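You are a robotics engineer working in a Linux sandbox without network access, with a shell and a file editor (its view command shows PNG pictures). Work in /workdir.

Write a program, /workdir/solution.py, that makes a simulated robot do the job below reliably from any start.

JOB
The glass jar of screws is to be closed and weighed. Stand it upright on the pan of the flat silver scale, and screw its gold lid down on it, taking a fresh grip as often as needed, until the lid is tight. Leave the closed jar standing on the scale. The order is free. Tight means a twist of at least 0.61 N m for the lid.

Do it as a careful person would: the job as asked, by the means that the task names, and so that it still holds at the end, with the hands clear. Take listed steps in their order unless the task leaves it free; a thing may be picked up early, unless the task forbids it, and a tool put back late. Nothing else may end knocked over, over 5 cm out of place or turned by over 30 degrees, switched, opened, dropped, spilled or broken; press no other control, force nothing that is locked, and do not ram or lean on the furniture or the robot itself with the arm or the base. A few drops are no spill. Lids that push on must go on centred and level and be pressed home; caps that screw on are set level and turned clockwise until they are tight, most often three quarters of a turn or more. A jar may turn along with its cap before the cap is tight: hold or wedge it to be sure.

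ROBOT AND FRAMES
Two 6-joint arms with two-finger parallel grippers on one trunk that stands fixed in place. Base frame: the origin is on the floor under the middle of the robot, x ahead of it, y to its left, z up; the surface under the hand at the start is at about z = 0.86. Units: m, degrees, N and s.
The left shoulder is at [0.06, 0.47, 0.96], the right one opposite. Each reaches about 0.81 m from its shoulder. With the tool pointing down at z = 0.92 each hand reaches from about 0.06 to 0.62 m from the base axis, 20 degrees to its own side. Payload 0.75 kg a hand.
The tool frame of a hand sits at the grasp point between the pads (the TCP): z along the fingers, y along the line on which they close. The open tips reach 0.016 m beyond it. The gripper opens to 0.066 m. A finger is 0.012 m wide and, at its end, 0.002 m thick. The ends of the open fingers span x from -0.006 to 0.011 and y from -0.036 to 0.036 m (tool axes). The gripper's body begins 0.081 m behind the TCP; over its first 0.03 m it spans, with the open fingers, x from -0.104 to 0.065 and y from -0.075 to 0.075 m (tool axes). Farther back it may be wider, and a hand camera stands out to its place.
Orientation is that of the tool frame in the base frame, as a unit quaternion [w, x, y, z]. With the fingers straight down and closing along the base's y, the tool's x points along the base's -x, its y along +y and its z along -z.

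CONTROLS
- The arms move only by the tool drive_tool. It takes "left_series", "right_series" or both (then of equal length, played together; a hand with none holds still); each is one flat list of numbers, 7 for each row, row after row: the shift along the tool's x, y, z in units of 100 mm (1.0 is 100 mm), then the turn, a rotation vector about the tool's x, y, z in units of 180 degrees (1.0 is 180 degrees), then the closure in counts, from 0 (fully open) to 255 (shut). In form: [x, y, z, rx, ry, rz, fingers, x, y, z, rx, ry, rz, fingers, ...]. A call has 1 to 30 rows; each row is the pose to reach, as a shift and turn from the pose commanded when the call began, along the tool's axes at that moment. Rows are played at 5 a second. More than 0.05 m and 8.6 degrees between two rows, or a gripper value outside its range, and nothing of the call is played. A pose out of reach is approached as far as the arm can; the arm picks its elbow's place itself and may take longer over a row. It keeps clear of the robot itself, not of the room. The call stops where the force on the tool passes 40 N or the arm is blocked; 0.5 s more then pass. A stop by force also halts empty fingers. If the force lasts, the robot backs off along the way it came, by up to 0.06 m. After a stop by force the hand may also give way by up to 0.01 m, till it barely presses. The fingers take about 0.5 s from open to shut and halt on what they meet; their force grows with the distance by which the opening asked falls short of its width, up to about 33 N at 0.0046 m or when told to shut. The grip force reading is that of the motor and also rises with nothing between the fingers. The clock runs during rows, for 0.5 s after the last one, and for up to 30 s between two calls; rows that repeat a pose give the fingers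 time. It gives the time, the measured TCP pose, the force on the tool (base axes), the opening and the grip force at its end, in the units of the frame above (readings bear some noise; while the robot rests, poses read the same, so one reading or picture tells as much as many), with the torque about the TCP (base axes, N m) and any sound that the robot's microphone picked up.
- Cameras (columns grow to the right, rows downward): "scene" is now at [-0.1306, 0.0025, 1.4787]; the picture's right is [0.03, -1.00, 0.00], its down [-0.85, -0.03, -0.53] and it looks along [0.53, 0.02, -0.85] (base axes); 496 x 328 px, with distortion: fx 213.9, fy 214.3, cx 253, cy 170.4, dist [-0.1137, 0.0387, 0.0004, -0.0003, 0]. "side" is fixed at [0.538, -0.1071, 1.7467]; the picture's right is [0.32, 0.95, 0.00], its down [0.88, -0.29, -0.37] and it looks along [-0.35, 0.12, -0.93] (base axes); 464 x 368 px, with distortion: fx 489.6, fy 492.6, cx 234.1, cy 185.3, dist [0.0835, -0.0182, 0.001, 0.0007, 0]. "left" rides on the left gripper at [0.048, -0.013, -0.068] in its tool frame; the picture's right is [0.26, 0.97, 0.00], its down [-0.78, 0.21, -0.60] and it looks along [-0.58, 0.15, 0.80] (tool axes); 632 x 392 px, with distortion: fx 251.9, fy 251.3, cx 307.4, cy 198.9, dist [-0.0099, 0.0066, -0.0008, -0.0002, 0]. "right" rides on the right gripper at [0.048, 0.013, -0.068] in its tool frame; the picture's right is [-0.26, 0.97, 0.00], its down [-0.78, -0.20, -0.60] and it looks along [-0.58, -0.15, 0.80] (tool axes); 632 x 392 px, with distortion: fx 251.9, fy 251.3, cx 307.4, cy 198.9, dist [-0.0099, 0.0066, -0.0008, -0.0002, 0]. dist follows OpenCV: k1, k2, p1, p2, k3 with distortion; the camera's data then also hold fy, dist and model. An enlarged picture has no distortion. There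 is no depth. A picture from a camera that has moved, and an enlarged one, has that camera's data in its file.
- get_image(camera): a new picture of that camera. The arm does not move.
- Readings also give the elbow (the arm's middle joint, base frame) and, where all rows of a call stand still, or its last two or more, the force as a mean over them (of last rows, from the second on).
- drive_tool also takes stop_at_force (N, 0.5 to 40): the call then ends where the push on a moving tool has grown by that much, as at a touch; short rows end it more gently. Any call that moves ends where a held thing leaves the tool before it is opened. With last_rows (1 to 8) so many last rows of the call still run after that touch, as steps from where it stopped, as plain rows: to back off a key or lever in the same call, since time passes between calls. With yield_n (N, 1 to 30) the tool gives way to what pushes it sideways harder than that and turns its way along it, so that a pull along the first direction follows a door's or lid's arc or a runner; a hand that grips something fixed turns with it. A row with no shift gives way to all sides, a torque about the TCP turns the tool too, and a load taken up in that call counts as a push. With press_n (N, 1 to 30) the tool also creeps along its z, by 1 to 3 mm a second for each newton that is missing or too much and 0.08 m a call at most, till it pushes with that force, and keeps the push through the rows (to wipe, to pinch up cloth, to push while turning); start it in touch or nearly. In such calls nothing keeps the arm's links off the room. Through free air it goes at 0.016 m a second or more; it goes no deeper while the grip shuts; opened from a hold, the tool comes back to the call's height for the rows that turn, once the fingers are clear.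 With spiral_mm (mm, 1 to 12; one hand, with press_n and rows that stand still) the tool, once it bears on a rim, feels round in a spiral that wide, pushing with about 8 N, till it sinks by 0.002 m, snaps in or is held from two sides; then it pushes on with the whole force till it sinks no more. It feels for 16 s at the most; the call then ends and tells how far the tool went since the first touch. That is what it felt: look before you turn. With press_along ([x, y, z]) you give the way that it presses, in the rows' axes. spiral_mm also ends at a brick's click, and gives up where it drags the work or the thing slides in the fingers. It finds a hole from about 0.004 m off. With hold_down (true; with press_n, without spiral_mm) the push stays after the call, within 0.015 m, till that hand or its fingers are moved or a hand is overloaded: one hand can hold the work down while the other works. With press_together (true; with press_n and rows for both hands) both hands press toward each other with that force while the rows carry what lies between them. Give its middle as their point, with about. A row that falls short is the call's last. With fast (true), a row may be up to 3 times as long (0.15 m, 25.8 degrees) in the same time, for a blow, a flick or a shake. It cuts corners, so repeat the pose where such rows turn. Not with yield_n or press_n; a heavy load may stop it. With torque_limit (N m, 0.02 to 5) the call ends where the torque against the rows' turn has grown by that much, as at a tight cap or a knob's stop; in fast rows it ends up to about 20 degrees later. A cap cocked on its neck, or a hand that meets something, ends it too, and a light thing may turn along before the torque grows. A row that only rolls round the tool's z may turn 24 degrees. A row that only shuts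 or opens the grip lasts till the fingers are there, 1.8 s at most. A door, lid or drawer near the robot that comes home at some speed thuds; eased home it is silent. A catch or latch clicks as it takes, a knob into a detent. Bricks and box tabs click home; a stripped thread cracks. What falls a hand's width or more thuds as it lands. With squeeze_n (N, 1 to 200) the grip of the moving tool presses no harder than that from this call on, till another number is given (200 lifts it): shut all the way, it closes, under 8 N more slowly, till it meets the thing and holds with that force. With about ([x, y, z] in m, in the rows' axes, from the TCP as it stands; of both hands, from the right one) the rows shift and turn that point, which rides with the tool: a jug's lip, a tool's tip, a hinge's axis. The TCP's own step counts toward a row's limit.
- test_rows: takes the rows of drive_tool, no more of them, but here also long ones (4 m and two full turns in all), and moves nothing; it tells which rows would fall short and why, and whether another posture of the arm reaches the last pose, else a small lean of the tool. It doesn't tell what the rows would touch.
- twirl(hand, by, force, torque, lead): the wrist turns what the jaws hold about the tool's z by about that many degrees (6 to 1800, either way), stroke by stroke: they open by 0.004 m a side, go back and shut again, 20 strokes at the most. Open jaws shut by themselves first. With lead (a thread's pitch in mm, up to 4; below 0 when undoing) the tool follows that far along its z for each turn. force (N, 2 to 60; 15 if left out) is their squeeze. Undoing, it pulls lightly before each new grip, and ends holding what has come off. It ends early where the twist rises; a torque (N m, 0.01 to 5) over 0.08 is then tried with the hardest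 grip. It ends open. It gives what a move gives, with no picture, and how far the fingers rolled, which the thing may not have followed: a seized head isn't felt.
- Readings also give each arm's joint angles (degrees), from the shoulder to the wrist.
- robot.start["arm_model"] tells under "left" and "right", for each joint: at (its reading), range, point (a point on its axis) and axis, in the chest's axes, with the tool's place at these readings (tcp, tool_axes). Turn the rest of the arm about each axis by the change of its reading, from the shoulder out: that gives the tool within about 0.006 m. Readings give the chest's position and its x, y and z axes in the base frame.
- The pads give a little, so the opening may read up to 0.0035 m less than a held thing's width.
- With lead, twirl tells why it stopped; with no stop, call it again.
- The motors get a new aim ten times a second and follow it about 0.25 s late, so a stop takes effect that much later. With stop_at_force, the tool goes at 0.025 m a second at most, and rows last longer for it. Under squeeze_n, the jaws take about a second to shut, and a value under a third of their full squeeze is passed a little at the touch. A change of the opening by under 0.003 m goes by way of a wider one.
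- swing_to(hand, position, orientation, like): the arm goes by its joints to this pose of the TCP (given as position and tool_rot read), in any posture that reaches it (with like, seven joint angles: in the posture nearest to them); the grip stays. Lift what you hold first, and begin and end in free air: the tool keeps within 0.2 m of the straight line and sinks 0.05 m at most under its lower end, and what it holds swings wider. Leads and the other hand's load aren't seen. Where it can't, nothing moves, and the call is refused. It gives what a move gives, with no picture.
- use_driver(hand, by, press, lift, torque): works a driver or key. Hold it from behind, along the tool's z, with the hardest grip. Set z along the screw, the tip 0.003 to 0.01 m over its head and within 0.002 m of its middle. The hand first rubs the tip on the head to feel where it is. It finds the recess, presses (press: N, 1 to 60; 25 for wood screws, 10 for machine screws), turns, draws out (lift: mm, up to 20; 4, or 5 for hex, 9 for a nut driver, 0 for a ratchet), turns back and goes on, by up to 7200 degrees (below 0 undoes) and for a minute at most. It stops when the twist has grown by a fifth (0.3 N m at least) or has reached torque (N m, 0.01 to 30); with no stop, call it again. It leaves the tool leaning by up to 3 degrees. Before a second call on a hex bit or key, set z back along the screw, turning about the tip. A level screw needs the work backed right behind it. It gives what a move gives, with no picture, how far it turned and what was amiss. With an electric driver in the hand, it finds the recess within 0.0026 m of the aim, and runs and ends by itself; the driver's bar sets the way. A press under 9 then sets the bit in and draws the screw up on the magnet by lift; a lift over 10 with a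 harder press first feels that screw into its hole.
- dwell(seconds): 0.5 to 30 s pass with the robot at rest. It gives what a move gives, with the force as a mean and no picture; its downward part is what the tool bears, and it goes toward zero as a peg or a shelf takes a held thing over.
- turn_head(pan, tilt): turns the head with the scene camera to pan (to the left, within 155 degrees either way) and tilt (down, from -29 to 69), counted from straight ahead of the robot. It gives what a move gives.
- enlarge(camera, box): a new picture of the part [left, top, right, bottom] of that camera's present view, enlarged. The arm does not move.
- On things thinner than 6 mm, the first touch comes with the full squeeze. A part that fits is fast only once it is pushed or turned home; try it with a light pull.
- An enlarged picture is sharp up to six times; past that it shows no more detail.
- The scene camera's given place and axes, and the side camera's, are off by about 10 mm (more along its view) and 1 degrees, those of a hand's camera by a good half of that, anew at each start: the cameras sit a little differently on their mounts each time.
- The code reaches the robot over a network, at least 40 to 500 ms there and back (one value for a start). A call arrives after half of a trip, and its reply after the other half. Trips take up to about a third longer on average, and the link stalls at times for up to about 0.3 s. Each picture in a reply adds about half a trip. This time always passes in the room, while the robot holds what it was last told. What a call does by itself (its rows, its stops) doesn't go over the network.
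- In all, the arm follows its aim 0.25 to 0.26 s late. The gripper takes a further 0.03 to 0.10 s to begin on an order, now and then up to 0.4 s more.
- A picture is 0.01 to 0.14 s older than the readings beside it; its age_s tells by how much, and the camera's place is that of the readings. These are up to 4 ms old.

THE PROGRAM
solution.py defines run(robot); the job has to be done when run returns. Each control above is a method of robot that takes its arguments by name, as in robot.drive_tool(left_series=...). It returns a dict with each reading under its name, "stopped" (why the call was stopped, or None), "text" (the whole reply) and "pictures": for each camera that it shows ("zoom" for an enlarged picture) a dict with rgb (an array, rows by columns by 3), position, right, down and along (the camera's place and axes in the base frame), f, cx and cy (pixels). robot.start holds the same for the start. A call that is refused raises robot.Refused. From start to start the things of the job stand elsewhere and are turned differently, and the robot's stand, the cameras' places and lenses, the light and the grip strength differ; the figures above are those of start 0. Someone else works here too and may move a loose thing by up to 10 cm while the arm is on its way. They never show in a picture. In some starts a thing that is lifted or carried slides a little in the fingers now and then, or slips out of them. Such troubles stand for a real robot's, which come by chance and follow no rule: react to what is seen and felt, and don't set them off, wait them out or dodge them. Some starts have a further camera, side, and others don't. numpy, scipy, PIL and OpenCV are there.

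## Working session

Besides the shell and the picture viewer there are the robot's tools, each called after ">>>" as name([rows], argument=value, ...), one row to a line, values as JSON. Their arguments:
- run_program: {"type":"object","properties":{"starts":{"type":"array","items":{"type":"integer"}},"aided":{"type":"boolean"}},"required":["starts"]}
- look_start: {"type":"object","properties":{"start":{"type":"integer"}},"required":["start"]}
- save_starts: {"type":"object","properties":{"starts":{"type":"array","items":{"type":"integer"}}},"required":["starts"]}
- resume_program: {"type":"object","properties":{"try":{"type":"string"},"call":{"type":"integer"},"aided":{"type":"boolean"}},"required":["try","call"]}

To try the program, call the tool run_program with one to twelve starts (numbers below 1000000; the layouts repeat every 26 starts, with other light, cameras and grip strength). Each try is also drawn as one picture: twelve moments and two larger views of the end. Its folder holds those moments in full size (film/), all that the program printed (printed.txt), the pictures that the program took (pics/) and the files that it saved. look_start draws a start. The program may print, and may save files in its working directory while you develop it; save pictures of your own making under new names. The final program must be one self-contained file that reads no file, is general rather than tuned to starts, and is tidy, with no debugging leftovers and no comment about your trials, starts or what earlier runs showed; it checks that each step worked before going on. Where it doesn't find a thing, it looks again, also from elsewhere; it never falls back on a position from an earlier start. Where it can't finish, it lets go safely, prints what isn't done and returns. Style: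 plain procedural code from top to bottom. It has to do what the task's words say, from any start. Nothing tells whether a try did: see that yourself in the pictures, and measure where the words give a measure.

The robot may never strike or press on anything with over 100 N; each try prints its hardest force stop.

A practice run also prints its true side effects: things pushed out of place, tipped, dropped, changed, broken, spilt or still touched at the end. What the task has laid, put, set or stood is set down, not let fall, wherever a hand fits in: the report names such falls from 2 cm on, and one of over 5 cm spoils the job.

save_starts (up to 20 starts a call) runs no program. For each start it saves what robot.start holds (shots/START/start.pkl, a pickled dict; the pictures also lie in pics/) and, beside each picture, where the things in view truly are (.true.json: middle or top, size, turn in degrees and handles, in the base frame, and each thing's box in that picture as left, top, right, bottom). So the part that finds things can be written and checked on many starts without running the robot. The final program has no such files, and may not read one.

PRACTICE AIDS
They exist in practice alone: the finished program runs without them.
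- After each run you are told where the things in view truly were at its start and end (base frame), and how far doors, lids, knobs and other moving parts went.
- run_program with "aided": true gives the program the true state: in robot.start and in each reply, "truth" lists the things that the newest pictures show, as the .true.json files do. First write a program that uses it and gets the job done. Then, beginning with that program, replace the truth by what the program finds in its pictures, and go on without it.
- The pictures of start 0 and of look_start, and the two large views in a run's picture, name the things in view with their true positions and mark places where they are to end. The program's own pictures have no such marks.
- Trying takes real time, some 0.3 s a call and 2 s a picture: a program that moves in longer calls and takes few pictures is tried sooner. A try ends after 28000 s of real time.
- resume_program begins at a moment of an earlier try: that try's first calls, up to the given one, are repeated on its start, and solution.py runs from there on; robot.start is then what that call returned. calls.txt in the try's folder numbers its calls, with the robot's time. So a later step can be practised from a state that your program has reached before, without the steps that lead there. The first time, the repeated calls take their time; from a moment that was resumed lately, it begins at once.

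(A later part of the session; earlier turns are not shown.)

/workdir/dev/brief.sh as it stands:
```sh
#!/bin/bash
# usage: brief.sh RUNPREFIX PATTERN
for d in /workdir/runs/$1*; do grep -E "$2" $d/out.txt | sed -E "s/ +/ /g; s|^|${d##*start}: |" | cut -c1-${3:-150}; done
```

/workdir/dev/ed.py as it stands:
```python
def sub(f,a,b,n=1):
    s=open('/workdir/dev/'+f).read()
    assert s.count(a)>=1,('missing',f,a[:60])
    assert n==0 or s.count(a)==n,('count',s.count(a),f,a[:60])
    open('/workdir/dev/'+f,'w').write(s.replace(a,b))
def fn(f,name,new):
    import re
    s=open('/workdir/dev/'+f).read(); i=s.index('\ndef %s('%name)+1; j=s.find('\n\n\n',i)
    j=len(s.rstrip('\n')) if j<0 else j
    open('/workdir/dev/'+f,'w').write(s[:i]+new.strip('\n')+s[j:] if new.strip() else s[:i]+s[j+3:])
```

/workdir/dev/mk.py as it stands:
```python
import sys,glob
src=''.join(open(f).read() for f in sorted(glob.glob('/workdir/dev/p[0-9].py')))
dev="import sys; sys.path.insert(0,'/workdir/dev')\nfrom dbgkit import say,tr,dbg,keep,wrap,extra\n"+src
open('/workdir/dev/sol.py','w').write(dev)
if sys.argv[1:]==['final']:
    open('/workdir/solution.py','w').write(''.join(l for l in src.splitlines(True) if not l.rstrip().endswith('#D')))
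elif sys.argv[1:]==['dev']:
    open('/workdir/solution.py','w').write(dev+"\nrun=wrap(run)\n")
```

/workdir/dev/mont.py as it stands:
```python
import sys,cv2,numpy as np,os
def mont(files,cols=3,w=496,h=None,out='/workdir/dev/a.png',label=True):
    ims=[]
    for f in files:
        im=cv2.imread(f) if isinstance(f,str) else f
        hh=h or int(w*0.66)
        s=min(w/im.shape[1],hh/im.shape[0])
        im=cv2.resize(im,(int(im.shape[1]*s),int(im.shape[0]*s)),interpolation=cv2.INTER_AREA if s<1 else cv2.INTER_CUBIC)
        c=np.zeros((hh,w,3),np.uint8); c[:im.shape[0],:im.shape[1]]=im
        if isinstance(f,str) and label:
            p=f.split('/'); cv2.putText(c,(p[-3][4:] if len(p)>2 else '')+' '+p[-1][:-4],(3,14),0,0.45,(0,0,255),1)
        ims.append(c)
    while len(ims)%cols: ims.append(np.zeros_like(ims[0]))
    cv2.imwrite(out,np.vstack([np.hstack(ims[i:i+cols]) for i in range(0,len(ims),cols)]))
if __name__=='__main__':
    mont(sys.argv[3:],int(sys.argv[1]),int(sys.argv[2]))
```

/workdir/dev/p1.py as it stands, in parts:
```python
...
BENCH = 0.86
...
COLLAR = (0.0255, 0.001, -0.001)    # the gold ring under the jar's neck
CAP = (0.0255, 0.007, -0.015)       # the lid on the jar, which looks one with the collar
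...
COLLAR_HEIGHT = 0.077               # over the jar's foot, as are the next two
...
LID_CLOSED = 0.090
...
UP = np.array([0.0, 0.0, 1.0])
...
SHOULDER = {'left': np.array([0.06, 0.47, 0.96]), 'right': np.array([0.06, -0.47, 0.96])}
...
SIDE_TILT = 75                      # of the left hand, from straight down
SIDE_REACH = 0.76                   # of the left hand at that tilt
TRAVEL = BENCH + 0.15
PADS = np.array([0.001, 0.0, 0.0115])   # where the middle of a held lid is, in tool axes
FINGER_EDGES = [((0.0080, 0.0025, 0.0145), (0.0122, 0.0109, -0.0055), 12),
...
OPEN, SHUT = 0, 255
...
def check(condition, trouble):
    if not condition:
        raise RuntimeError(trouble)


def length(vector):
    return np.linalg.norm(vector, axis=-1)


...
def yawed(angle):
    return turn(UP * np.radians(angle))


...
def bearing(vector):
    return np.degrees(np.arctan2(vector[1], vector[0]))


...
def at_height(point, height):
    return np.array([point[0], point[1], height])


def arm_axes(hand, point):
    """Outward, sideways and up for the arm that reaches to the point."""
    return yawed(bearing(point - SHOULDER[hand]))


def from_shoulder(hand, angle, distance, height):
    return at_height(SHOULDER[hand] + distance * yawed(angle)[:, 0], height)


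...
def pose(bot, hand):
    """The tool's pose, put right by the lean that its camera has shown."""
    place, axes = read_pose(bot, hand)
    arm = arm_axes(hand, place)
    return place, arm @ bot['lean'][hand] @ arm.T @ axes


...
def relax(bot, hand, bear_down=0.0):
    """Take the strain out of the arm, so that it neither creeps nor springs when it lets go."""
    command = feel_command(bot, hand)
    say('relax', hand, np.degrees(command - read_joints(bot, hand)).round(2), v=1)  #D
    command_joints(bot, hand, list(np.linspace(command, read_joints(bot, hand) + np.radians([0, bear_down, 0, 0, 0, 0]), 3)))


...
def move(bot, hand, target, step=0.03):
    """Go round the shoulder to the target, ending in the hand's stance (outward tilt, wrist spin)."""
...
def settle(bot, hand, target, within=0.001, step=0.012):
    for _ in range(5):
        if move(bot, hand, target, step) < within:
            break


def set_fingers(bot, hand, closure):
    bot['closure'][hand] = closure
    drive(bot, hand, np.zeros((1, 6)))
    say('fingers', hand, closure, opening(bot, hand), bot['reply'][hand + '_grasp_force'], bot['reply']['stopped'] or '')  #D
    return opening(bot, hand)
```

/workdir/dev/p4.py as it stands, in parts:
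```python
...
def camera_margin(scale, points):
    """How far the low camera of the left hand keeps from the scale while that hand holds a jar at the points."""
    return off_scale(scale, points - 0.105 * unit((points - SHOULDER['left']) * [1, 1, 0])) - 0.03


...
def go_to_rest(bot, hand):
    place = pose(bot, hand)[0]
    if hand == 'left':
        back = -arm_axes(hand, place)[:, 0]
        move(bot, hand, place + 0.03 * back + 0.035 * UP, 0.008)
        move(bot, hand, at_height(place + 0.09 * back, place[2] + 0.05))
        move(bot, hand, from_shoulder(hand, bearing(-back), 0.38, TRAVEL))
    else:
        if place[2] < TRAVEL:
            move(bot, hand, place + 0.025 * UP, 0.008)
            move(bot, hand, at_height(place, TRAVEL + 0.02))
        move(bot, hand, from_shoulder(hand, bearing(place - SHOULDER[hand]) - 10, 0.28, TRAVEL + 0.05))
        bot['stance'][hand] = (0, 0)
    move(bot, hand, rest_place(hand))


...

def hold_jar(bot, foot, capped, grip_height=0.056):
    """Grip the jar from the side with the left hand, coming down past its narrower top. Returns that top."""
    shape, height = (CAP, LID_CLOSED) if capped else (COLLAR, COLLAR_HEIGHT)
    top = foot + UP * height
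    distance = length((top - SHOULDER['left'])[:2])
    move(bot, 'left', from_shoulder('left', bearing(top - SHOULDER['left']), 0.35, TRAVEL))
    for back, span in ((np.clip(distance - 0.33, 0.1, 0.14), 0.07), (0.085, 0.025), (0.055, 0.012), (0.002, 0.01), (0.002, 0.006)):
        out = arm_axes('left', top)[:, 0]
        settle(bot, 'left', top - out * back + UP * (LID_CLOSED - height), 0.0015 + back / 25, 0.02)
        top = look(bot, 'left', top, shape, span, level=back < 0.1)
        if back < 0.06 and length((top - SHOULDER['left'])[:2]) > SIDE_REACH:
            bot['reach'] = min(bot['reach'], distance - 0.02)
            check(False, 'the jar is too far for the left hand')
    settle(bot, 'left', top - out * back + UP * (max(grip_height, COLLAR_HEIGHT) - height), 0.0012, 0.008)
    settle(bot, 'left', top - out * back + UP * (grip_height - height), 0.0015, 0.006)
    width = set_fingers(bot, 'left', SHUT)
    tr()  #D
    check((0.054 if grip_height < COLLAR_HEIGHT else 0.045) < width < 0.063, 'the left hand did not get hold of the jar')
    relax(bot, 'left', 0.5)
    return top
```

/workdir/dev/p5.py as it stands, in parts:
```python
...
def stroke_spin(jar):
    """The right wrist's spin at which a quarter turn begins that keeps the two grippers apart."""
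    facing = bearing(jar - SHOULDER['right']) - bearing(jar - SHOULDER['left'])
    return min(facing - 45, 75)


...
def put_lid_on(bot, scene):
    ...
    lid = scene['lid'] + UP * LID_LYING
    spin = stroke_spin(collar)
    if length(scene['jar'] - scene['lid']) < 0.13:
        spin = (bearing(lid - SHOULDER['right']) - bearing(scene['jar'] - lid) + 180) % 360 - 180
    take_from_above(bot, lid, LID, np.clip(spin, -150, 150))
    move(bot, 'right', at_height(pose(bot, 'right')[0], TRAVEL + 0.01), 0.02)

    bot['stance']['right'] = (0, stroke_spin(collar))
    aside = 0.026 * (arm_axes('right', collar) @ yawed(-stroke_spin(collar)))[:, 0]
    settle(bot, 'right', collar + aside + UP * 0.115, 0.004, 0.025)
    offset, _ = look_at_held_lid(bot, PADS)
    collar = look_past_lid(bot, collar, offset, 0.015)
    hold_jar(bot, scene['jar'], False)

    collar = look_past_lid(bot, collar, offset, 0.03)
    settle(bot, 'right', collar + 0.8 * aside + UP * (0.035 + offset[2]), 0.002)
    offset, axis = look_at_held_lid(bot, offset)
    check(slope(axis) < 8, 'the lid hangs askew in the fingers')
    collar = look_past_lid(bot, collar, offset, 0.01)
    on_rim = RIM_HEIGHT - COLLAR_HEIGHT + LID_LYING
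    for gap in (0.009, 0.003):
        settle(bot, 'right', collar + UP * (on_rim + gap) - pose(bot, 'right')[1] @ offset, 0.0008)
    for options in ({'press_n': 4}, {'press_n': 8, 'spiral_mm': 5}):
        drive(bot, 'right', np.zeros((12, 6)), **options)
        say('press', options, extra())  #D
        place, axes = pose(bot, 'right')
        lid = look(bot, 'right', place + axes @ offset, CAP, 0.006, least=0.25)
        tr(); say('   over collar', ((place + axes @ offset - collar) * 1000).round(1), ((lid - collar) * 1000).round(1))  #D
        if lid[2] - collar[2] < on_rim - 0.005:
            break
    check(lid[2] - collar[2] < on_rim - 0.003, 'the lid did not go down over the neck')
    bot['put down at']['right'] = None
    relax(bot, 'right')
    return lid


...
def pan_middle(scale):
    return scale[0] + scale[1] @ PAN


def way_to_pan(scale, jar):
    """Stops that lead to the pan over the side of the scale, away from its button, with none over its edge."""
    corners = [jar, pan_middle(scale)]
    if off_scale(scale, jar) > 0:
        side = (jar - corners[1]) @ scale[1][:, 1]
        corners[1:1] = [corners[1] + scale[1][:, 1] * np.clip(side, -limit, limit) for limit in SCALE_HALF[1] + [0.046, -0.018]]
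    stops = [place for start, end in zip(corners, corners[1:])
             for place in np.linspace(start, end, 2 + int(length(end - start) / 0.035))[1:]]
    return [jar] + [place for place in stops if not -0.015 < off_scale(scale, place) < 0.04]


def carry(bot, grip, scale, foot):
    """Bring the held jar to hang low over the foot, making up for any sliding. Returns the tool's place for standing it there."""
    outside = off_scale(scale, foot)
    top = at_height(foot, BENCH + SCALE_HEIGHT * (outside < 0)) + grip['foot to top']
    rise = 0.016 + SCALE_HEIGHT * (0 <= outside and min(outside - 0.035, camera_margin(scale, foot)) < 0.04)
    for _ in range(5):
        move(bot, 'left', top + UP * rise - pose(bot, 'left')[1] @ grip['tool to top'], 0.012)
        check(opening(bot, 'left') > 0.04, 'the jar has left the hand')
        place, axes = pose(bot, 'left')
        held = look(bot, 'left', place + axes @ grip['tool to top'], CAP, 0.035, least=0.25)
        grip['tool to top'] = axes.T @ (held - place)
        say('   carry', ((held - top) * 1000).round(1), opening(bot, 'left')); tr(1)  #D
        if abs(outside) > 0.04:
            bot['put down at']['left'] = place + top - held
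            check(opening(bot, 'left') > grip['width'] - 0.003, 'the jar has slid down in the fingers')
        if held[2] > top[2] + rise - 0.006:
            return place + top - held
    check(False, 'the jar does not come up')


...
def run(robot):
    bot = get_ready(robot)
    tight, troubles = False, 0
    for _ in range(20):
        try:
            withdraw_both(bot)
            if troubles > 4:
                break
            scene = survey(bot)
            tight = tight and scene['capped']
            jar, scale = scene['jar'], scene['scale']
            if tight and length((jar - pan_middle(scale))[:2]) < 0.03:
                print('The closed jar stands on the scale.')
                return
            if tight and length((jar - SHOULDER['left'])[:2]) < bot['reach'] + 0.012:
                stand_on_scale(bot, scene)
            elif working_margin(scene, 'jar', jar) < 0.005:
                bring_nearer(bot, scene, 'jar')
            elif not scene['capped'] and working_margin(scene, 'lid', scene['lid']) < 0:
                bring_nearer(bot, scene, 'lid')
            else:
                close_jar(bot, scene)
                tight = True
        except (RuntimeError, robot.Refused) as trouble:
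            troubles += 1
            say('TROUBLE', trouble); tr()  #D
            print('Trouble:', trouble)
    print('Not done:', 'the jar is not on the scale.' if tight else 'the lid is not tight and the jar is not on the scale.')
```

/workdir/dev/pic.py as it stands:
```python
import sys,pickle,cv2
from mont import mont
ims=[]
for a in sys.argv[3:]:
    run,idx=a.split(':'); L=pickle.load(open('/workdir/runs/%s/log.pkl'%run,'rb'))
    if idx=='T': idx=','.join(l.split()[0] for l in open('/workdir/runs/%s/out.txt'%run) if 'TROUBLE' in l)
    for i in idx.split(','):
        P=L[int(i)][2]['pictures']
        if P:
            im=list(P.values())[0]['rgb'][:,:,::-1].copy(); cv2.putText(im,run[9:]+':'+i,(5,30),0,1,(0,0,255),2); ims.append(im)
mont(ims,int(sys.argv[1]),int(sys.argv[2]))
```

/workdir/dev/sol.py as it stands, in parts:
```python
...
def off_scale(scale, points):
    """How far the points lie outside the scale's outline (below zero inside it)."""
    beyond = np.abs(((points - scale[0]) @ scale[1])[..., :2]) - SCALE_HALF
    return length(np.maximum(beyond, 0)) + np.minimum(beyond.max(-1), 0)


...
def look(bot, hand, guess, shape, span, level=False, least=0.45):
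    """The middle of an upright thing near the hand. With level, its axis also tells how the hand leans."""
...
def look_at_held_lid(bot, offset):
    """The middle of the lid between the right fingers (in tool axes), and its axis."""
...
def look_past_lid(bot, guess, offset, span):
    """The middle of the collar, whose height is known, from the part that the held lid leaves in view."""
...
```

```bash
cd /workdir && for r in 13 9; do echo == $r; grep -E 'look l|TROUBLE|fingers left|carry|place for' -A1 runs/016_start$r/out.txt | grep -E 'look l|TROUBLE|fingers left|carry|place for|T jar' | sed -E 's/ +/ /g; s/ lid \[.*//; s/ [0-9]+s / /; s/look l //; s/\[ /[/g' | cut -c1-120; done
```

```text
== 13
14 place for jar [0.4 -0.14 0.86] margin 0.042 room 0.107
80 [0.3483 -0.1346 1.0077] [-1.7 -2.8] seen 0.40 rel [18. -121.1 55.5]
80 TROUBLE the left hand does not find the jar where it was
80 T jar [0.419, -0.148, 0.906] y-160.0 t0 z[0.86, 0.953]
137 [0.3631 -0.1547 1.0159] [-4.8 -10.7] seen 0.61 rel [32.6 -143. 66.6]
139 [0.3868 -0.1531 1.0405] [-4.8 -5.9] seen 0.48 rel [60.2 -74. 11.9]
141 [0.3259 -0.091 1.026 ] [-7.7 -4.7] seen 0.17 rel [-33.6 13.5 -25.4]
141 TROUBLE the left hand does not find the jar where it was
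141 T jar [0.419, -0.148, 0.906] y-160.0 t0 z[0.86, 0.953]
194 [0.3893 -0.2191 0.9328] [-9. -3.9] seen 0.72 rel [58.9 -204.3 -18.1]
196 [0.3981 -0.1809 0.9408] [-9.6 -4.2] seen 0.92 rel [43.4 -38.6 -3.6]
198 [0.3912 -0.1768 0.9364] [-0.2 0.2] seen 0.91 rel [20.3 -43.5 -12.4]
201 [0.3961 -0.1711 0.9365] [-0.6 -0. ] seen 0.88 rel [6.1 4.5 -13.7]
204 [0.3947 -0.1721 0.936 ] [-0.1 -0.2] seen 0.84 rel [-0.6 -3.2 -12.9]
210 fingers left 255 0.0563 32.8 
210 T jar [0.419, -0.147, 0.907] y-158.0 t0 z[0.86, 0.954]
290 fingers left 0 0.0661 0.0 
306 [0.3821 -0.173 0.95 ] [1.2 2.4] seen 0.77 rel [44.8 -164.5 1.3]
308 [0.3946 -0.1688 0.9476] [1.2 0.4] seen 0.87 rel [49.6 -72.9 -2.7]
310 [0.398 -0.1658 0.9475] [0. -0.8] seen 0.90 rel [31.1 -46. 0.1]
312 [0.4085 -0.1689 0.9478] [-0.4 0.1] seen 0.84 rel [10.8 -3.8 0.9]
314 [0.4085 -0.1678 0.9471] [-0.2 -0.1] seen 0.86 rel [1.6 0.3 -0.4]
319 fingers left 255 0.058 32.5 
319 T jar [0.433, -0.146, 0.907] y-178.0 t0 z[0.86, 0.953]
324 [0.4087 -0.1684 0.969 ] [-0.3 1.6] seen 0.72 rel [1.9 -3. 34.8]
324 carry [0.1 -0.6 21.9] 0.058
325 TROUBLE the jar has left the hand
325 T jar [0.48, -0.206, 0.892] y-142.0 t90 z[0.849, 0.934]
326 TROUBLE the left arm stopped: stopped in row 1 (left hand): the held thing left the tool; the commanded pose is now 
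326 T jar [0.483, -0.205, 0.89] y-142.0 t90 z[0.848, 0.932]
332 fingers left 0 0.0661 0.1 
375 TROUBLE the jar is not to be seen standing
375 T jar [0.483, -0.205, 0.89] y-142.0 t90 z[0.848, 0.932]
== 9
14 place for jar [0.39 -0.145 0.86 ] margin 0.040 room 0.065
75 [0.418 -0.1715 0.9215] [-3.3 -4.4] seen 0.98 rel [99.2 -151.3 -27.5]
77 [0.4482 -0.2023 0.9375] [-5.3 3.1] seen 0.74 rel [69.4 -107. 2.9]
79 [0.4378 -0.2076 0.9339] [-1. -0.2] seen 0.47 rel [17.6 -52.5 -4. ]
79 TROUBLE the jar is too far for the left hand
79 T jar [0.403, -0.149, 0.906] y-60.0 t0 z[0.86, 0.953]
108 place for jar [0.265 -0.15 0.86 ] margin 0.023 room 0.050
169 [0.264 -0.1543 0.8908] [-0.8 0.8] seen 0.04 rel [46.7 -139.1 -58.6]
169 TROUBLE the left hand does not find the jar where it was
169 T jar [0.279, -0.154, 0.906] y-49.0 t0 z[0.86, 0.953]
222 [0.2884 -0.1562 1.0002] [6.2 -16.2] seen 0.64 rel [71.2 -138.9 52.7]
224 [0.3134 -0.1862 1.015 ] [-2. -8.6] seen 0.67 rel [52.2 -110.6 3.4]
226 [0.3069 -0.1721 1.0223] [-0.9 -8. ] seen 0.71 rel [12.1 -37.9 -5. ]
229 [0.3056 -0.1737 1.0286] [-0.1 0.2] seen 0.74 rel [-1.9 -3.3 -10.9]
233 [0.3037 -0.1734 1.0311] [-0. -0.2] seen 0.71 rel [-2.1 -2.4 -10.5]
240 fingers left 255 0.0 25.3 
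240 T jar [0.279, -0.154, 0.906] y-50.0 t0 z[0.86, 0.953]
240 TROUBLE the left hand did not get hold of the jar
240 T jar [0.279, -0.154, 0.906] y-50.0 t0 z[0.86, 0.953]
245 fingers left 0 0.0659 0.0 
295 [0.2899 -0.1881 0.9255] [2.3 -0.6] seen 0.88 rel [73.2 -171. -23.7]
297 [0.2811 -0.1618 0.9271] [1.8 -0.1] seen 0.89 rel [17.2 -54.9 -12.1]
299 [0.2811 -0.1624 0.9279] [0. 0.1] seen 0.93 rel [17.2 -52.3 -12.2]
301 [0.2824 -0.1576 0.9271] [-0.2 0.4] seen 0.87 rel [3.1 2.8 -12.3]
304 [0.2823 -0.1588 0.9274] [0. -0.3] seen 0.90 rel [-0. -3.7 -13. ]
308 fingers left 255 0.057 32.4 
308 T jar [0.277, -0.156, 0.907] y-49.0 t0 z[0.86, 0.953]
365 fingers left 0 0.0659 0.1 
381 [0.2777 -0.1563 0.9399] [0.1 2.1] seen 0.73 rel [60.3 -143.2 -10. ]
383 [0.2792 -0.1531 0.9384] [0.7 -1.2] seen 0.78 rel [27.5 -78.2 -2.7]
385 [0.2807 -0.1519 0.9395] [0.2 -0.3] seen 0.82 rel [19.3 -50.9 -0.3]
387 [0.283 -0.1517 0.9383] [-0.6 0.7] seen 0.92 rel [2.2 -1.4 -1.2]
389 [0.2829 -0.1515 0.9387] [0.3 -0.6] seen 0.87 rel [1. -1.1 -0.4]
394 fingers left 255 0.0573 32.9 
394 T jar [0.28, -0.15, 0.907] y-51.0 t0 z[0.86, 0.953]
399 [0.2829 -0.1496 0.9435] [-1.5 2.6] seen 0.67 rel [-0.1 -1.7 33.5]
399 carry [0. 2. 4.8] 0.0573
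401 [0.2843 -0.1494 0.9527] [-2.3 3.1] seen 0.63 rel [-0.5 -1.3 33.3]
401 carry [1.4 2.1 14. ] 0.0573
403 [0.3101 -0.1386 0.9392] [0.3 0.6] seen 0.76 rel [3.2 -8.3 -8.9]
403 carry [4.1 -7.5 0.5] 0.0492
403 TROUBLE the jar has slid down in the fingers
403 T jar [0.307, -0.136, 0.907] y-52.0 t1 z[0.86, 0.954]
409 fingers left 0 0.0659 0.0 
425 [0.2984 -0.1351 0.9426] [0.7 1.1] seen 0.77 rel [65.6 -140.8 -7.6]
427 [0.3003 -0.1318 0.941 ] [-0. 0.6] seen 0.74 rel [31.5 -76.4 -0.8]
429 [0.3013 -0.1317 0.9393] [0.1 -0.5] seen 0.88 rel [20.8 -50.3 -0.8]
431 [0.3035 -0.1308 0.9387] [-0.5 0.7] seen 0.82 rel [3.4 -2.2 -0.4]
433 [0.3036 -0.131 0.9385] [0.2 -0.2] seen 0.87 rel [-0. -1.5 0.2]
439 fingers left 255 0.0573 33.2 
439 T jar [0.301, -0.13, 0.907] y-52.0 t0 z[0.86, 0.953]
444 [0.3028 -0.1303 0.9614] [-0.5 2. ] seen 0.60 rel [1.2 -2.6 35. ]
444 carry [-0.8 0.7 22.9] 0.0573
446 [0.3066 -0.1385 0.9413] [-1.1 0.4] seen 0.71 rel [3.7 -9.1 -5.4]
446 carry [3.1 -7.5 2.8] 0.0492
446 TROUBLE the jar has slid down in the fingers
446 T jar [0.304, -0.135, 0.908] y-53.0 t1 z[0.861, 0.955]
452 fingers left 0 0.0659 0.0 
```

```bash
cd /workdir/dev && python3 pic.py 4 330 016_start13:T 016_start9:T
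```

```text
(no output)
```

View /workdir/dev/a.png

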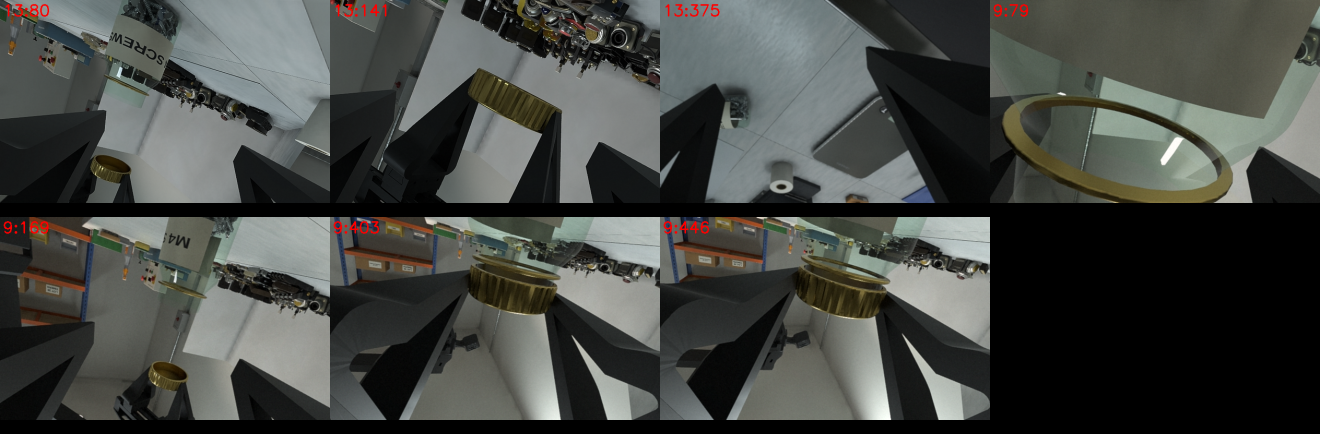

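```bash
cd /workdir/dev && ./brief.sh 016 'scale (None|\()' 70 | grep -v '^9\|^13' | tr '\n' ';' | sed 's/array//g; s/, 0.878\])//g; s/scale//g'; cat > e4.py <<'EOF'
from ed import *
fn('p4.py','hold_jar','''
def hold_jar(bot, foot, capped, grip_height=0.056):
    """Grip the jar from the side with the left hand, coming down past its narrower top. Returns that top."""
    shape, height = (CAP, LID_CLOSED) if capped else (COLLAR, COLLAR_HEIGHT)
    top = foot + UP * height
    bot['stance']['left'] = (SIDE_APPROACH[0][0], 0)
    move(bot, 'left', from_shoulder('left', bearing(top - SHOULDER['left']), 0.35, TRAVEL + 0.01))
    for tilt, back, over_foot, span in SIDE_APPROACH:
        bot['stance']['left'] = (tilt, 0)
        target = top - arm_axes('left', top)[:, 0] * back + UP * (max(over_foot, grip_height) - height)
        settle(bot, 'left', target, 0.0015 + back / 20, 0.008 + back / 5)
        if span:
            top = look(bot, 'left', top, shape, span, level=span < 0.05, least=0.55)
        if back < 0.05 and length((top - SHOULDER['left'])[:2]) > SIDE_REACH:
            bot['reach'] = min(bot['reach'], length((foot - SHOULDER['left'])[:2]) - 0.02)
            check(False, 'the jar is too far for the left hand')
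    width = set_fingers(bot, 'left', SHUT)
    tr()  #D
    check((0.054 if grip_height < COLLAR_HEIGHT else 0.045) < width < 0.063, 'the left hand did not get hold of the jar')
    relax(bot, 'left', 0.5)
    return top
''')
sub('p1.py','''TRAVEL = BENCH + 0.15
''','''SIDE_APPROACH = [                   # its tilt, distance before the jar and height, and how widely it then looks
    (50, 0.1, 0.15, 0.07), (60, 0.07, 0.135, 0.025), (SIDE_TILT, 0.065, 0.085, 0.018), (SIDE_TILT, 0.04, 0.088, 0.01),
    (SIDE_TILT, 0.018, 0.09, 0.008), (SIDE_TILT, -0.004, 0.09, 0.008), (SIDE_TILT, -0.004, 0.077, 0.006),
    (SIDE_TILT, -0.004, 0, 0)]
TRAVEL = BENCH + 0.15
''')
sub('p4.py','''        move(bot, hand, from_shoulder(hand, bearing(-back), 0.38, TRAVEL))
''','''        move(bot, hand, from_shoulder(hand, bearing(-back), 0.38, TRAVEL))
        bot['stance'][hand] = (SIDE_TILT, 0)
''')
sub('p5.py','''    aside = 0.026 * (arm_axes('right', collar) @ yawed(-stroke_spin(collar)))[:, 0]
    settle(bot, 'right', collar + aside + UP * 0.115, 0.004, 0.025)
    offset, _ = look_at_held_lid(bot, PADS)
    collar = look_past_lid(bot, collar, offset, 0.015)
    hold_jar(bot, scene['jar'], False)

    collar = look_past_lid(bot, collar, offset, 0.03)
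''','''    move(bot, 'right', at_height(collar - 0.14 * arm_axes('right', collar)[:, 1], TRAVEL + 0.01), 0.025)
    hold_jar(bot, scene['jar'], False)

    aside = 0.026 * (arm_axes('right', collar) @ yawed(-stroke_spin(collar)))[:, 0]
    move(bot, 'right', at_height(pose(bot, 'right')[0], collar[2] + 0.115))
    settle(bot, 'right', collar + aside + UP * 0.115, 0.004, 0.025)
    offset, _ = look_at_held_lid(bot, PADS)
    collar = look_past_lid(bot, collar, offset, 0.03)
''')
sub('p5.py',"check(lid[2] - collar[2] < on_rim - 0.003, 'the lid did not go down over the neck')","check(0.007 < lid[2] - collar[2] < on_rim - 0.003, 'the lid does not sit on the neck')")
fn('p5.py','way_to_pan','''
def way_to_pan(scale, jar):
    """Stops that lead to the pan over the side of the scale, away from its button.

    They lie so close that the fingers are still round a jar that slips on the way from one to the next.
    """
    corners = [jar, pan_middle(scale)]
    if off_scale(scale, jar) > 0:
        sideways = scale[1][:, 1]
        corners.insert(1, corners[1] + sideways * np.clip((jar - corners[1]) @ sideways, -0.115, 0.115))
    return [jar] + [place for start, end in zip(corners, corners[1:])
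                    for place in np.linspace(start, end, 2 + int(length(end - start) / 0.02))[1:]]
''')
sub('p5.py',"min(outside - 0.035, camera_margin(scale, foot)) < 0.04)","min(outside - 0.04, camera_margin(scale, foot)) < 0.025)")
sub('p5.py','if troubles > 4:','if troubles > 6:')
EOF
python3 e4.py && python3 mk.py dev && python3 -c "import sol"
```

```text
18: 6 10s  (([0.389, 0.087, 0) 0.99;18: 40 49s  (([0.389, 0.087, 0) 0.99;18: 166 243s  (([0.389, 0.087, 0) 0.99;18: 190 267s  None 0.6;18: 209 284s  (([0.387, 0.091, 2) 0.91;18: 225 307s  (([0.389, 0.087, 0) 0.97;21: 6 12s  (([0.41 , 0.169, 0) 0.97;21: 45 62s  (([0.41 , 0.169, 0) 0.97;21: 156 234s  (([0.41 , 0.169, 0) 0.97;21: 182 260s  None 0.6;21: 203 280s  (([0.408, 0.172, 2) 0.86;21: 218 303s  (([0.408, 0.172, 2) 0.97;4: 6 12s  (([0.4 , 0.141, 0) 0.88;4: 126 235s  (([0.402, 0.138, -2) 0.88;4: 153 274s  (([ 0.327, -0.213, -104) 0.63;4: 178 304s  (([0.304, 0.271, 104) 0.7;4: 194 332s  (([0.402, 0.138, -2) 0.88;7: 6 13s  (([0.399, 0.091, 2) 0.95;7: 46 72s  (([0.399, 0.091, 2) 0.95;7: 171 294s  (([0.399, 0.091, 2) 0.95;7: 198 328s  None 0.6;7: 217 349s  (([0.398, 0.094, 4) 0.89;7: 233 376s  (([0.399, 0.091, 2) 0.93;
```

>>> run_program(starts=[13,9,17,6], aided=true)

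```text
start 13: the program ran to its end; ended at 525 s after 326 calls; force stops 0; side effects: none; picture: runs/017_start13/film.png
truly, at the start (base frame, m): screw jar middle [0.425, -0.046, 0.906], turned -157.0 degrees; kitchen scale pan top [0.418, 0.1, 0.878], turned -90.0 degrees; kitchen scale tare button middle [0.314, 0.045, 0.879], slid to -0.0 (shut 0.0, open 0.002); lid middle [0.3, -0.07, 0.867], turned -90.0 degrees; kitchen scale middle [0.4, 0.1, 0.869], turned -90.0 degrees; test card middle [0.31, 0.275, 0.86], turned 0.0 degrees; label roll middle [0.6, 0.0, 0.886], turned -90.0 degrees; rubber stamp middle [0.6, 0.26, 0.899], turned -80.0 degrees; relay socket middle [0.618, -0.355, 0.869], turned -89.0 degrees; relay socket middle [0.637, -0.361, 0.885], turned -50.0 degrees; short rail clamp middle [0.595, -0.403, 0.866], turned -81.0 degrees
truly, at the end (base frame, m): screw jar middle [0.408, -0.111, 0.906], turned -176.0 degrees; kitchen scale pan top [0.418, 0.1, 0.878], turned -90.0 degrees; microfibre cloth middle [0.412, 0.498, 0.863], its own corners [[0.287, 0.626, 0.863], [0.282, 0.382, 0.864], [0.529, 0.376, 0.863], [0.533, 0.619, 0.864]], 100% lying open; test card middle [0.31, 0.275, 0.86], turned 0.0 degrees; rubber stamp middle [0.6, 0.26, 0.899], turned -80.0 degrees; dryer heat dial middle [0.731, 0.4, 0.986], turned to -50.0 degrees (shut -50.0, open 50.0); dryer heat switch middle [0.726, 0.4, 0.915], turned to -25.0 degrees (shut -25.0, open 25.0); ink pad middle [0.685, 0.27, 0.866], turned -90.0 degrees; kitchen scale middle [0.4, 0.1, 0.869], turned -90.0 degrees; dryer door middle [0.729, 0.548, 0.988], turned to 0.0 degrees (shut 0.0, open 110.0); printer power switch middle [0.707, 0.124, 0.945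], turned to -25.0 degrees (shut -25.0, open 25.0); long rail clamp middle [0.593, -0.43, 0.866], turned -90.0 degrees; kitchen scale tare button middle [0.314, 0.045, 0.879], slid to -0.0 (shut 0.0, open 0.002); short rail clamp middle [0.595, -0.403, 0.866], turned -81.0 degrees; lid middle [0.408, -0.111, 0.949], turned -22.0 degrees; grey terminal block with a red wire middle [0.594, -0.499, 0.864], turned -90.0 degrees
truly, parts that move: kitchen scale tare button slides from 0 (shut) to 2 (open) mm: -0 at the start, -0 to -0 on the way, -0 at the end; dryer heat switch turns from -25 (shut) to 25 (open) degrees: -25 at the start, -25 to -25 on the way, -25 at the end; dryer door turns from 0 (shut) to 110 (open) degrees: 0 at the start, 0 to 0 on the way, 0 at the end; printer power switch turns from -25 (shut) to 25 (open) degrees: -25 at the start, -25 to -25 on the way, -25 at the end; dryer heat dial turns from -50 (shut) to 50 (open) degrees: -50 at the start, -50 to -50 on the way, -50 at the end; print key slides from 0 (shut) to 4 (open) mm: -0 at the start, -0 to -0 on the way, -0 at the end
Trouble: the jar has slid down in the fingers
Trouble: the left hand does not find the jar where it was
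Trouble: the left hand does not find the jar where it was
Trouble: the left hand does not find the jar where it was
Trouble: the left hand does not find the jar where it was
Trouble: the left hand did not get where it was sent
Trouble: the left hand does not find the jar where it was
Not done: the jar is not on the scale.

start 9: the program ran to its end; ended at 410 s after 270 calls; force stops 0; side effects: none; picture: runs/017_start9/film.png
truly, at the start (base frame, m): screw jar middle [0.412, -0.213, 0.906], turned -66.0 degrees; kitchen scale pan top [0.418, 0.1, 0.878], turned -90.0 degrees; kitchen scale tare button middle [0.314, 0.045, 0.879], slid to -0.0 (shut 0.0, open 0.002); lid middle [0.3, -0.07, 0.867], turned -90.0 degrees; kitchen scale middle [0.4, 0.1, 0.869], turned -90.0 degrees; test card middle [0.31, 0.275, 0.86], turned 0.0 degrees; label roll middle [0.6, 0.0, 0.886], turned -90.0 degrees
truly, at the end (base frame, m): screw jar middle [0.422, 0.097, 0.924], turned -55.0 degrees; kitchen scale pan top [0.418, 0.1, 0.878], turned -90.0 degrees; test card middle [0.31, 0.275, 0.86], turned 0.0 degrees; microfibre cloth middle [0.412, 0.498, 0.863], its own corners [[0.287, 0.626, 0.863], [0.282, 0.382, 0.864], [0.529, 0.376, 0.863], [0.533, 0.619, 0.864]], 100% lying open; rubber stamp middle [0.6, 0.26, 0.899], turned -80.0 degrees; lid middle [0.422, 0.097, 0.967], turned -3.0 degrees; kitchen scale middle [0.4, 0.1, 0.869], turned -90.0 degrees; dryer heat dial middle [0.731, 0.4, 0.986], turned to -50.0 degrees (shut -50.0, open 50.0); ink pad middle [0.685, 0.27, 0.866], turned -90.0 degrees; dryer heat switch middle [0.726, 0.4, 0.915], turned to -25.0 degrees (shut -25.0, open 25.0); kitchen scale tare button middle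 [0.314, 0.045, 0.879], slid to -0.0 (shut 0.0, open 0.002); printer power switch middle [0.707, 0.124, 0.945], turned to -25.0 degrees (shut -25.0, open 25.0); dryer door middle [0.729, 0.548, 0.988], turned to 0.0 degrees (shut 0.0, open 110.0); long rail clamp middle [0.593, -0.43, 0.866], turned -90.0 degrees; short rail clamp middle [0.595, -0.403, 0.866], turned -81.0 degrees; grey terminal block with a red wire middle [0.594, -0.499, 0.864], turned -90.0 degrees
truly, parts that move: kitchen scale tare button slides from 0 (shut) to 2 (open) mm: -0 at the start, -0 to -0 on the way, -0 at the end; dryer heat dial turns from -50 (shut) to 50 (open) degrees: -50 at the start, -50 to -50 on the way, -50 at the end; dryer heat switch turns from -25 (shut) to 25 (open) degrees: -25 at the start, -25 to -25 on the way, -25 at the end; printer power switch turns from -25 (shut) to 25 (open) degrees: -25 at the start, -25 to -25 on the way, -25 at the end; dryer door turns from 0 (shut) to 110 (open) degrees: 0 at the start, 0 to 0 on the way, 0 at the end; print key slides from 0 (shut) to 4 (open) mm: -0 at the start, -0 to -0 on the way, -0 at the end; grey push button cap slides from 0 (shut) to 5 (open) mm: -0 at the start, -0 to -0 on the way, -0 at the end; printer lid turns from 0 (shut) to 105 (open) degrees: -0 at the start, -0 to -0 on the way, -0 at the end
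Trouble: the right arm stopped: stopped in row 5 (right hand): the held thing left the tool; the commanded pose is now the measured one
The closed jar stands on the scale.

start 17: the program ran to its end; ended at 403 s after 284 calls; force stops 0; side effects: none; picture: runs/017_start17/film.png
truly, at the start (base frame, m): screw jar middle [0.485, -0.031, 0.906], turned -140.0 degrees; kitchen scale pan top [0.418, 0.15, 0.878], turned -90.0 degrees; lid middle [0.3, -0.02, 0.867], turned -90.0 degrees; kitchen scale tare button middle [0.314, 0.095, 0.879], slid to -0.0 (shut 0.0, open 0.002); kitchen scale middle [0.4, 0.15, 0.869], turned -90.0 degrees; test card middle [0.31, 0.325, 0.86], turned 0.0 degrees; label roll middle [0.6, 0.05, 0.886], turned -90.0 degrees; rubber stamp middle [0.6, 0.31, 0.899], turned -80.0 degrees
truly, at the end (base frame, m): screw jar middle [0.422, 0.146, 0.924], turned -117.0 degrees; kitchen scale pan top [0.418, 0.15, 0.878], turned -90.0 degrees; lid middle [0.422, 0.146, 0.967], turned 176.0 degrees; test card middle [0.31, 0.325, 0.86], turned 0.0 degrees; rubber stamp middle [0.6, 0.31, 0.899], turned -80.0 degrees; kitchen scale middle [0.4, 0.15, 0.869], turned -90.0 degrees; microfibre cloth middle [0.412, 0.548, 0.863], its own corners [[0.287, 0.676, 0.863], [0.282, 0.432, 0.864], [0.529, 0.426, 0.863], [0.533, 0.669, 0.864]], 100% lying open; ink pad middle [0.685, 0.32, 0.866], turned -90.0 degrees; kitchen scale tare button middle [0.314, 0.095, 0.879], slid to -0.0 (shut 0.0, open 0.002); dryer heat dial middle [0.731, 0.45, 0.986], turned to -50.0 degrees (shut -50.0, open 50.0); printer power switch middle [0.707, 0.174, 0.945], turned to -25.0 degrees (shut -25.0, open 25.0); label roll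 middle [0.6, 0.05, 0.886], turned -90.0 degrees; print key middle [0.712, 0.11, 0.935], slid to -0.0 (shut 0.0, open 0.004); long rail clamp middle [0.593, -0.38, 0.866], turned -90.0 degrees; grey terminal block with a red wire middle [0.594, -0.449, 0.864], turned -90.0 degrees; short rail clamp middle [0.595, -0.353, 0.866], turned -81.0 degrees
truly, parts that move: kitchen scale tare button slides from 0 (shut) to 2 (open) mm: -0 at the start, -0 to -0 on the way, -0 at the end; printer power switch turns from -25 (shut) to 25 (open) degrees: -25 at the start, -25 to -25 on the way, -25 at the end; print key slides from 0 (shut) to 4 (open) mm: -0 at the start, -0 to -0 on the way, -0 at the end; dryer door turns from 0 (shut) to 110 (open) degrees: 0 at the start, 0 to 0 on the way, 0 at the end; dryer heat dial turns from -50 (shut) to 50 (open) degrees: -50 at the start, -50 to -50 on the way, -50 at the end; dryer heat switch turns from -25 (shut) to 25 (open) degrees: -25 at the start, -25 to -25 on the way, -25 at the end; printer lid turns from 0 (shut) to 105 (open) degrees: -0 at the start, -0 to -0 on the way, -0 at the end
Trouble: the left hand did not get where it was sent
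The closed jar stands on the scale.

start 6: the program ran to its end; ended at 393 s after 275 calls; force stops 0; side effects: none; picture: runs/017_start6/film.png
truly, at the start (base frame, m): screw jar middle [0.513, -0.107, 0.906], turned 163.0 degrees; kitchen scale pan top [0.518, 0.1, 0.878], turned -90.0 degrees; kitchen scale tare button middle [0.414, 0.045, 0.879], slid to -0.0 (shut 0.0, open 0.002); lid middle [0.4, -0.07, 0.867], turned -90.0 degrees; kitchen scale middle [0.5, 0.1, 0.869], turned -90.0 degrees; test card middle [0.41, 0.275, 0.86], turned 0.0 degrees
truly, at the end (base frame, m): screw jar middle [0.521, 0.096, 0.924], turned -179.0 degrees; kitchen scale pan top [0.518, 0.1, 0.878], turned -90.0 degrees; test card middle [0.41, 0.275, 0.86], turned 0.0 degrees; lid middle [0.521, 0.096, 0.967], turned 28.0 degrees; microfibre cloth middle [0.512, 0.498, 0.863], its own corners [[0.387, 0.626, 0.863], [0.382, 0.382, 0.864], [0.629, 0.376, 0.863], [0.633, 0.619, 0.864]], 100% lying open; kitchen scale middle [0.5, 0.1, 0.869], turned -90.0 degrees; rubber stamp middle [0.7, 0.26, 0.899], turned -80.0 degrees; kitchen scale tare button middle [0.414, 0.045, 0.879], slid to -0.0 (shut 0.0, open 0.002); ink pad middle [0.785, 0.27, 0.866], turned -90.0 degrees; dryer heat dial middle [0.831, 0.4, 0.986], turned to -50.0 degrees (shut -50.0, open 50.0); dryer heat switch middle [0.826, 0.4, 0.915], turned to -25.0 degrees (shut -25.0, open 25.0); printer power switch middle [0.807, 0.124, 0.945], turned to -25.0 degrees (shut -25.0, open 25.0); label roll middle [0.7, 0.0, 0.886], turned -90.0 degrees
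truly, parts that move: kitchen scale tare button slides from 0 (shut) to 2 (open) mm: -0 at the start, -0 to -0 on the way, -0 at the end; dryer heat dial turns from -50 (shut) to 50 (open) degrees: -50 at the start, -50 to -50 on the way, -50 at the end; dryer heat switch turns from -25 (shut) to 25 (open) degrees: -25 at the start, -25 to -25 on the way, -25 at the end; printer power switch turns from -25 (shut) to 25 (open) degrees: -25 at the start, -25 to -25 on the way, -25 at the end; print key slides from 0 (shut) to 4 (open) mm: -0 at the start, -0 to -0 on the way, -0 at the end; printer lid turns from 0 (shut) to 105 (open) degrees: -0 at the start, -0 to -0 on the way, -0 at the end
The closed jar stands on the scale.
```

```bash
cd /workdir && for r in 13; do echo == $r; grep -E 'look l|TROUBLE|fingers left|carry' runs/017_start$r/out.txt | sed -E 's/ +/ /g; s/ lid \[.*//; s/ [0-9]+s / /; s/look l //; s/\[ /[/g' | cut -c1-100; done; for r in 13 17; do grep -B4 -A1 'not get where' runs/017_start$r/all.txt| sed -E 's/ +/ /g' | cut -c1-130; done; cd dev; python3 pic.py 3 400 017_start13:T
```

```text
== 13
78 [0.3985 -0.1322 0.9031] [-7.6 -6.1] seen 0.57 rel [48.1 -83.7 -110.9]
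80 [0.3972 -0.1722 0.9329] [-8.8 -4.2] seen 0.92 rel [31.3 -98.8 -29.7]
82 [0.382 -0.1807 0.9376] [-0.7 0.8] seen 0.94 rel [20.1 -64.1 -4.4]
84 [0.3903 -0.1771 0.9356] [-0.5 -0.5] seen 0.92 rel [27.5 -31.6 -12.1]
86 [0.3923 -0.1748 0.9359] [-0.2 -0. ] seen 0.92 rel [11.8 -13.7 -13.1]
88 [0.3953 -0.1725 0.936 ] [-0.3 -0.2] seen 0.92 rel [1.2 6.7 -13.3]
92 [0.393 -0.1723 0.9358] [-0.1 0.4] seen 0.77 rel [-4.5 3.6 -0.6]
98 fingers left 255 0.0554 32.6 
158 fingers left 0 0.0661 0.0 
174 [0.3971 -0.1713 0.9453] [0.8 -1.2] seen 0.91 rel [45.8 -123.2 -65.3]
176 [0.3979 -0.1678 0.9462] [0.2 -0.3] seen 0.89 rel [33.1 -58. -44.5]
178 [0.3818 -0.1737 0.9486] [1.2 -0.5] seen 0.84 rel [14.6 -63.3 4.9]
180 [0.3905 -0.1714 0.9479] [-0.1 -0.4] seen 0.90 rel [28.2 -32.6 1. ]
182 [0.3935 -0.1697 0.9475] [-0.3 -0. ] seen 0.82 rel [11.3 -15.7 0.1]
184 [0.3965 -0.1672 0.947 ] [-0.3 0.5] seen 0.89 rel [1.3 6.8 0.1]
187 [0.3952 -0.1678 0.9474] [-0.2 0.6] seen 0.92 rel [-3.7 3.4 14.2]
189 fingers left 255 0.0553 32.9 
194 [0.395 -0.1657 0.9497] [0. 0.5] seen 0.63 rel [-2. 4.4 35.2]
194 carry [-0.2 2.3 2.3] 0.0553
196 [0.3937 -0.1669 0.9588] [0.2 0.5] seen 0.54 rel [-2.3 4.2 35.4]
196 carry [-1.5 1.1 11.3] 0.0553
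198 [0.4139 -0.1783 0.9555] [0.4 0.3] seen 0.59 rel [12.8 -24.6 -1. ]
198 carry [17.7 -29.2 8. ] 0.0563
200 [0.3965 -0.1468 0.9741] [2.2 0.8] seen 0.62 rel [16.1 -22.2 -1.6]
200 carry [0.3 2.3 26.6] 0.0497
200 TROUBLE the jar has slid down in the fingers
208 fingers left 0 0.0657 0.1 
224 [0.3853 -0.1361 0.9461] [0.2 -1.1] seen 0.98 rel [46.6 -122. -67. ]
226 [0.3861 -0.1317 0.9469] [0.2 0.3] seen 0.94 rel [33.2 -58.3 -44.3]
228 [0.3692 -0.143 0.952 ] [-0.7 1.8] seen 0.43 rel [15. -66.2 7.9]
228 TROUBLE the left hand does not find the jar where it was
244 [0.3842 -0.135 0.9462] [0.2 -1.6] seen 1.00 rel [47.1 -122.4 -65.8]
246 [0.386 -0.1319 0.9472] [0.1 -0.1] seen 0.94 rel [33.2 -57.6 -43. ]
248 [0.3698 -0.1437 0.9523] [-1. 1.4] seen 0.41 rel [15.1 -66.4 8. ]
248 TROUBLE the left hand does not find the jar where it was
264 [0.3857 -0.1355 0.9459] [0.1 -1.3] seen 0.98 rel [49.5 -120.1 -66.2]
266 [0.386 -0.1321 0.947 ] [-0.2 -0.1] seen 0.91 rel [33.4 -59.5 -45.5]
268 [0.3656 -0.1219 0.9473] [0.5 9.5] seen 0.33 rel [9.4 -45.2 3.9]
268 TROUBLE the left hand does not find the jar where it was
284 [0.3858 -0.1361 0.9456] [0.5 -1.3] seen 0.97 rel [47.7 -119.1 -67.5]
286 [0.3859 -0.132 0.9472] [0. 0.1] seen 0.96 rel [31.7 -59.9 -43. ]
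288 [0.3767 -0.1441 0.9558] [-2. 6.3] seen 0.37 rel [23.4 -68.1 11.3]
288 TROUBLE the left hand does not find the jar where it was
302 TROUBLE the left hand did not get where it was sent
318 [0.385 -0.1361 0.9461] [0.3 -1.2] seen 0.98 rel [48. -123.8 -65.4]
320 [0.3865 -0.1323 0.9467] [-0.1 0.1] seen 0.92 rel [34.3 -57.8 -44.9]
322 [0.3688 -0.1364 0.9506] [-1.4 2.4] seen 0.37 rel [13. -59. 7.]
322 TROUBLE the left hand does not find the jar where it was
301 478s capped jar [ 0.407 -0.103 0.931] 1.0
301 478s found scene capped jar [ 0.389 -0.1 0.86 ] 1.0
301 478s T jar [0.408, -0.111, 0.906] y-176.0 t0 z[0.86, 0.953] lid [0.408, -0.111, 0.949] y-22.0 t0 z[0.942, 0.957]
302 485s move l [0.235 0.167 1.02 ] err [101.6 53.3 1.7] q [ 5. -1. -17.]
302 485s TROUBLE the left hand did not get where it was sent
302 485s T jar [0.408, -0.111, 0.906] y-176.0 t0 z[0.86, 0.953] lid [0.408, -0.111, 0.949] y-22.0 t0 z[0.942, 0.957]
188 296s capped jar [ 0.158 -0.093 0.96 ] 0.07
188 296s found scene capped jar [ 0.402 -0.132 0.86 ] 0.99
188 296s T jar [0.399, -0.121, 0.906] y-137.0 t0 z[0.86, 0.953] lid [0.399, -0.121, 0.949] y155.0 t0 z[0.942, 0.957]
189 302s move l [0.233 0.166 1.02 ] err [69.4 29.4 1.3] q [14. 0. -9.]
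189 302s TROUBLE the left hand did not get where it was sent
189 302s T jar [0.399, -0.121, 0.906] y-137.0 t0 z[0.86, 0.953] lid [0.399, -0.121, 0.949] y155.0 t0 z[0.942, 0.957]
```

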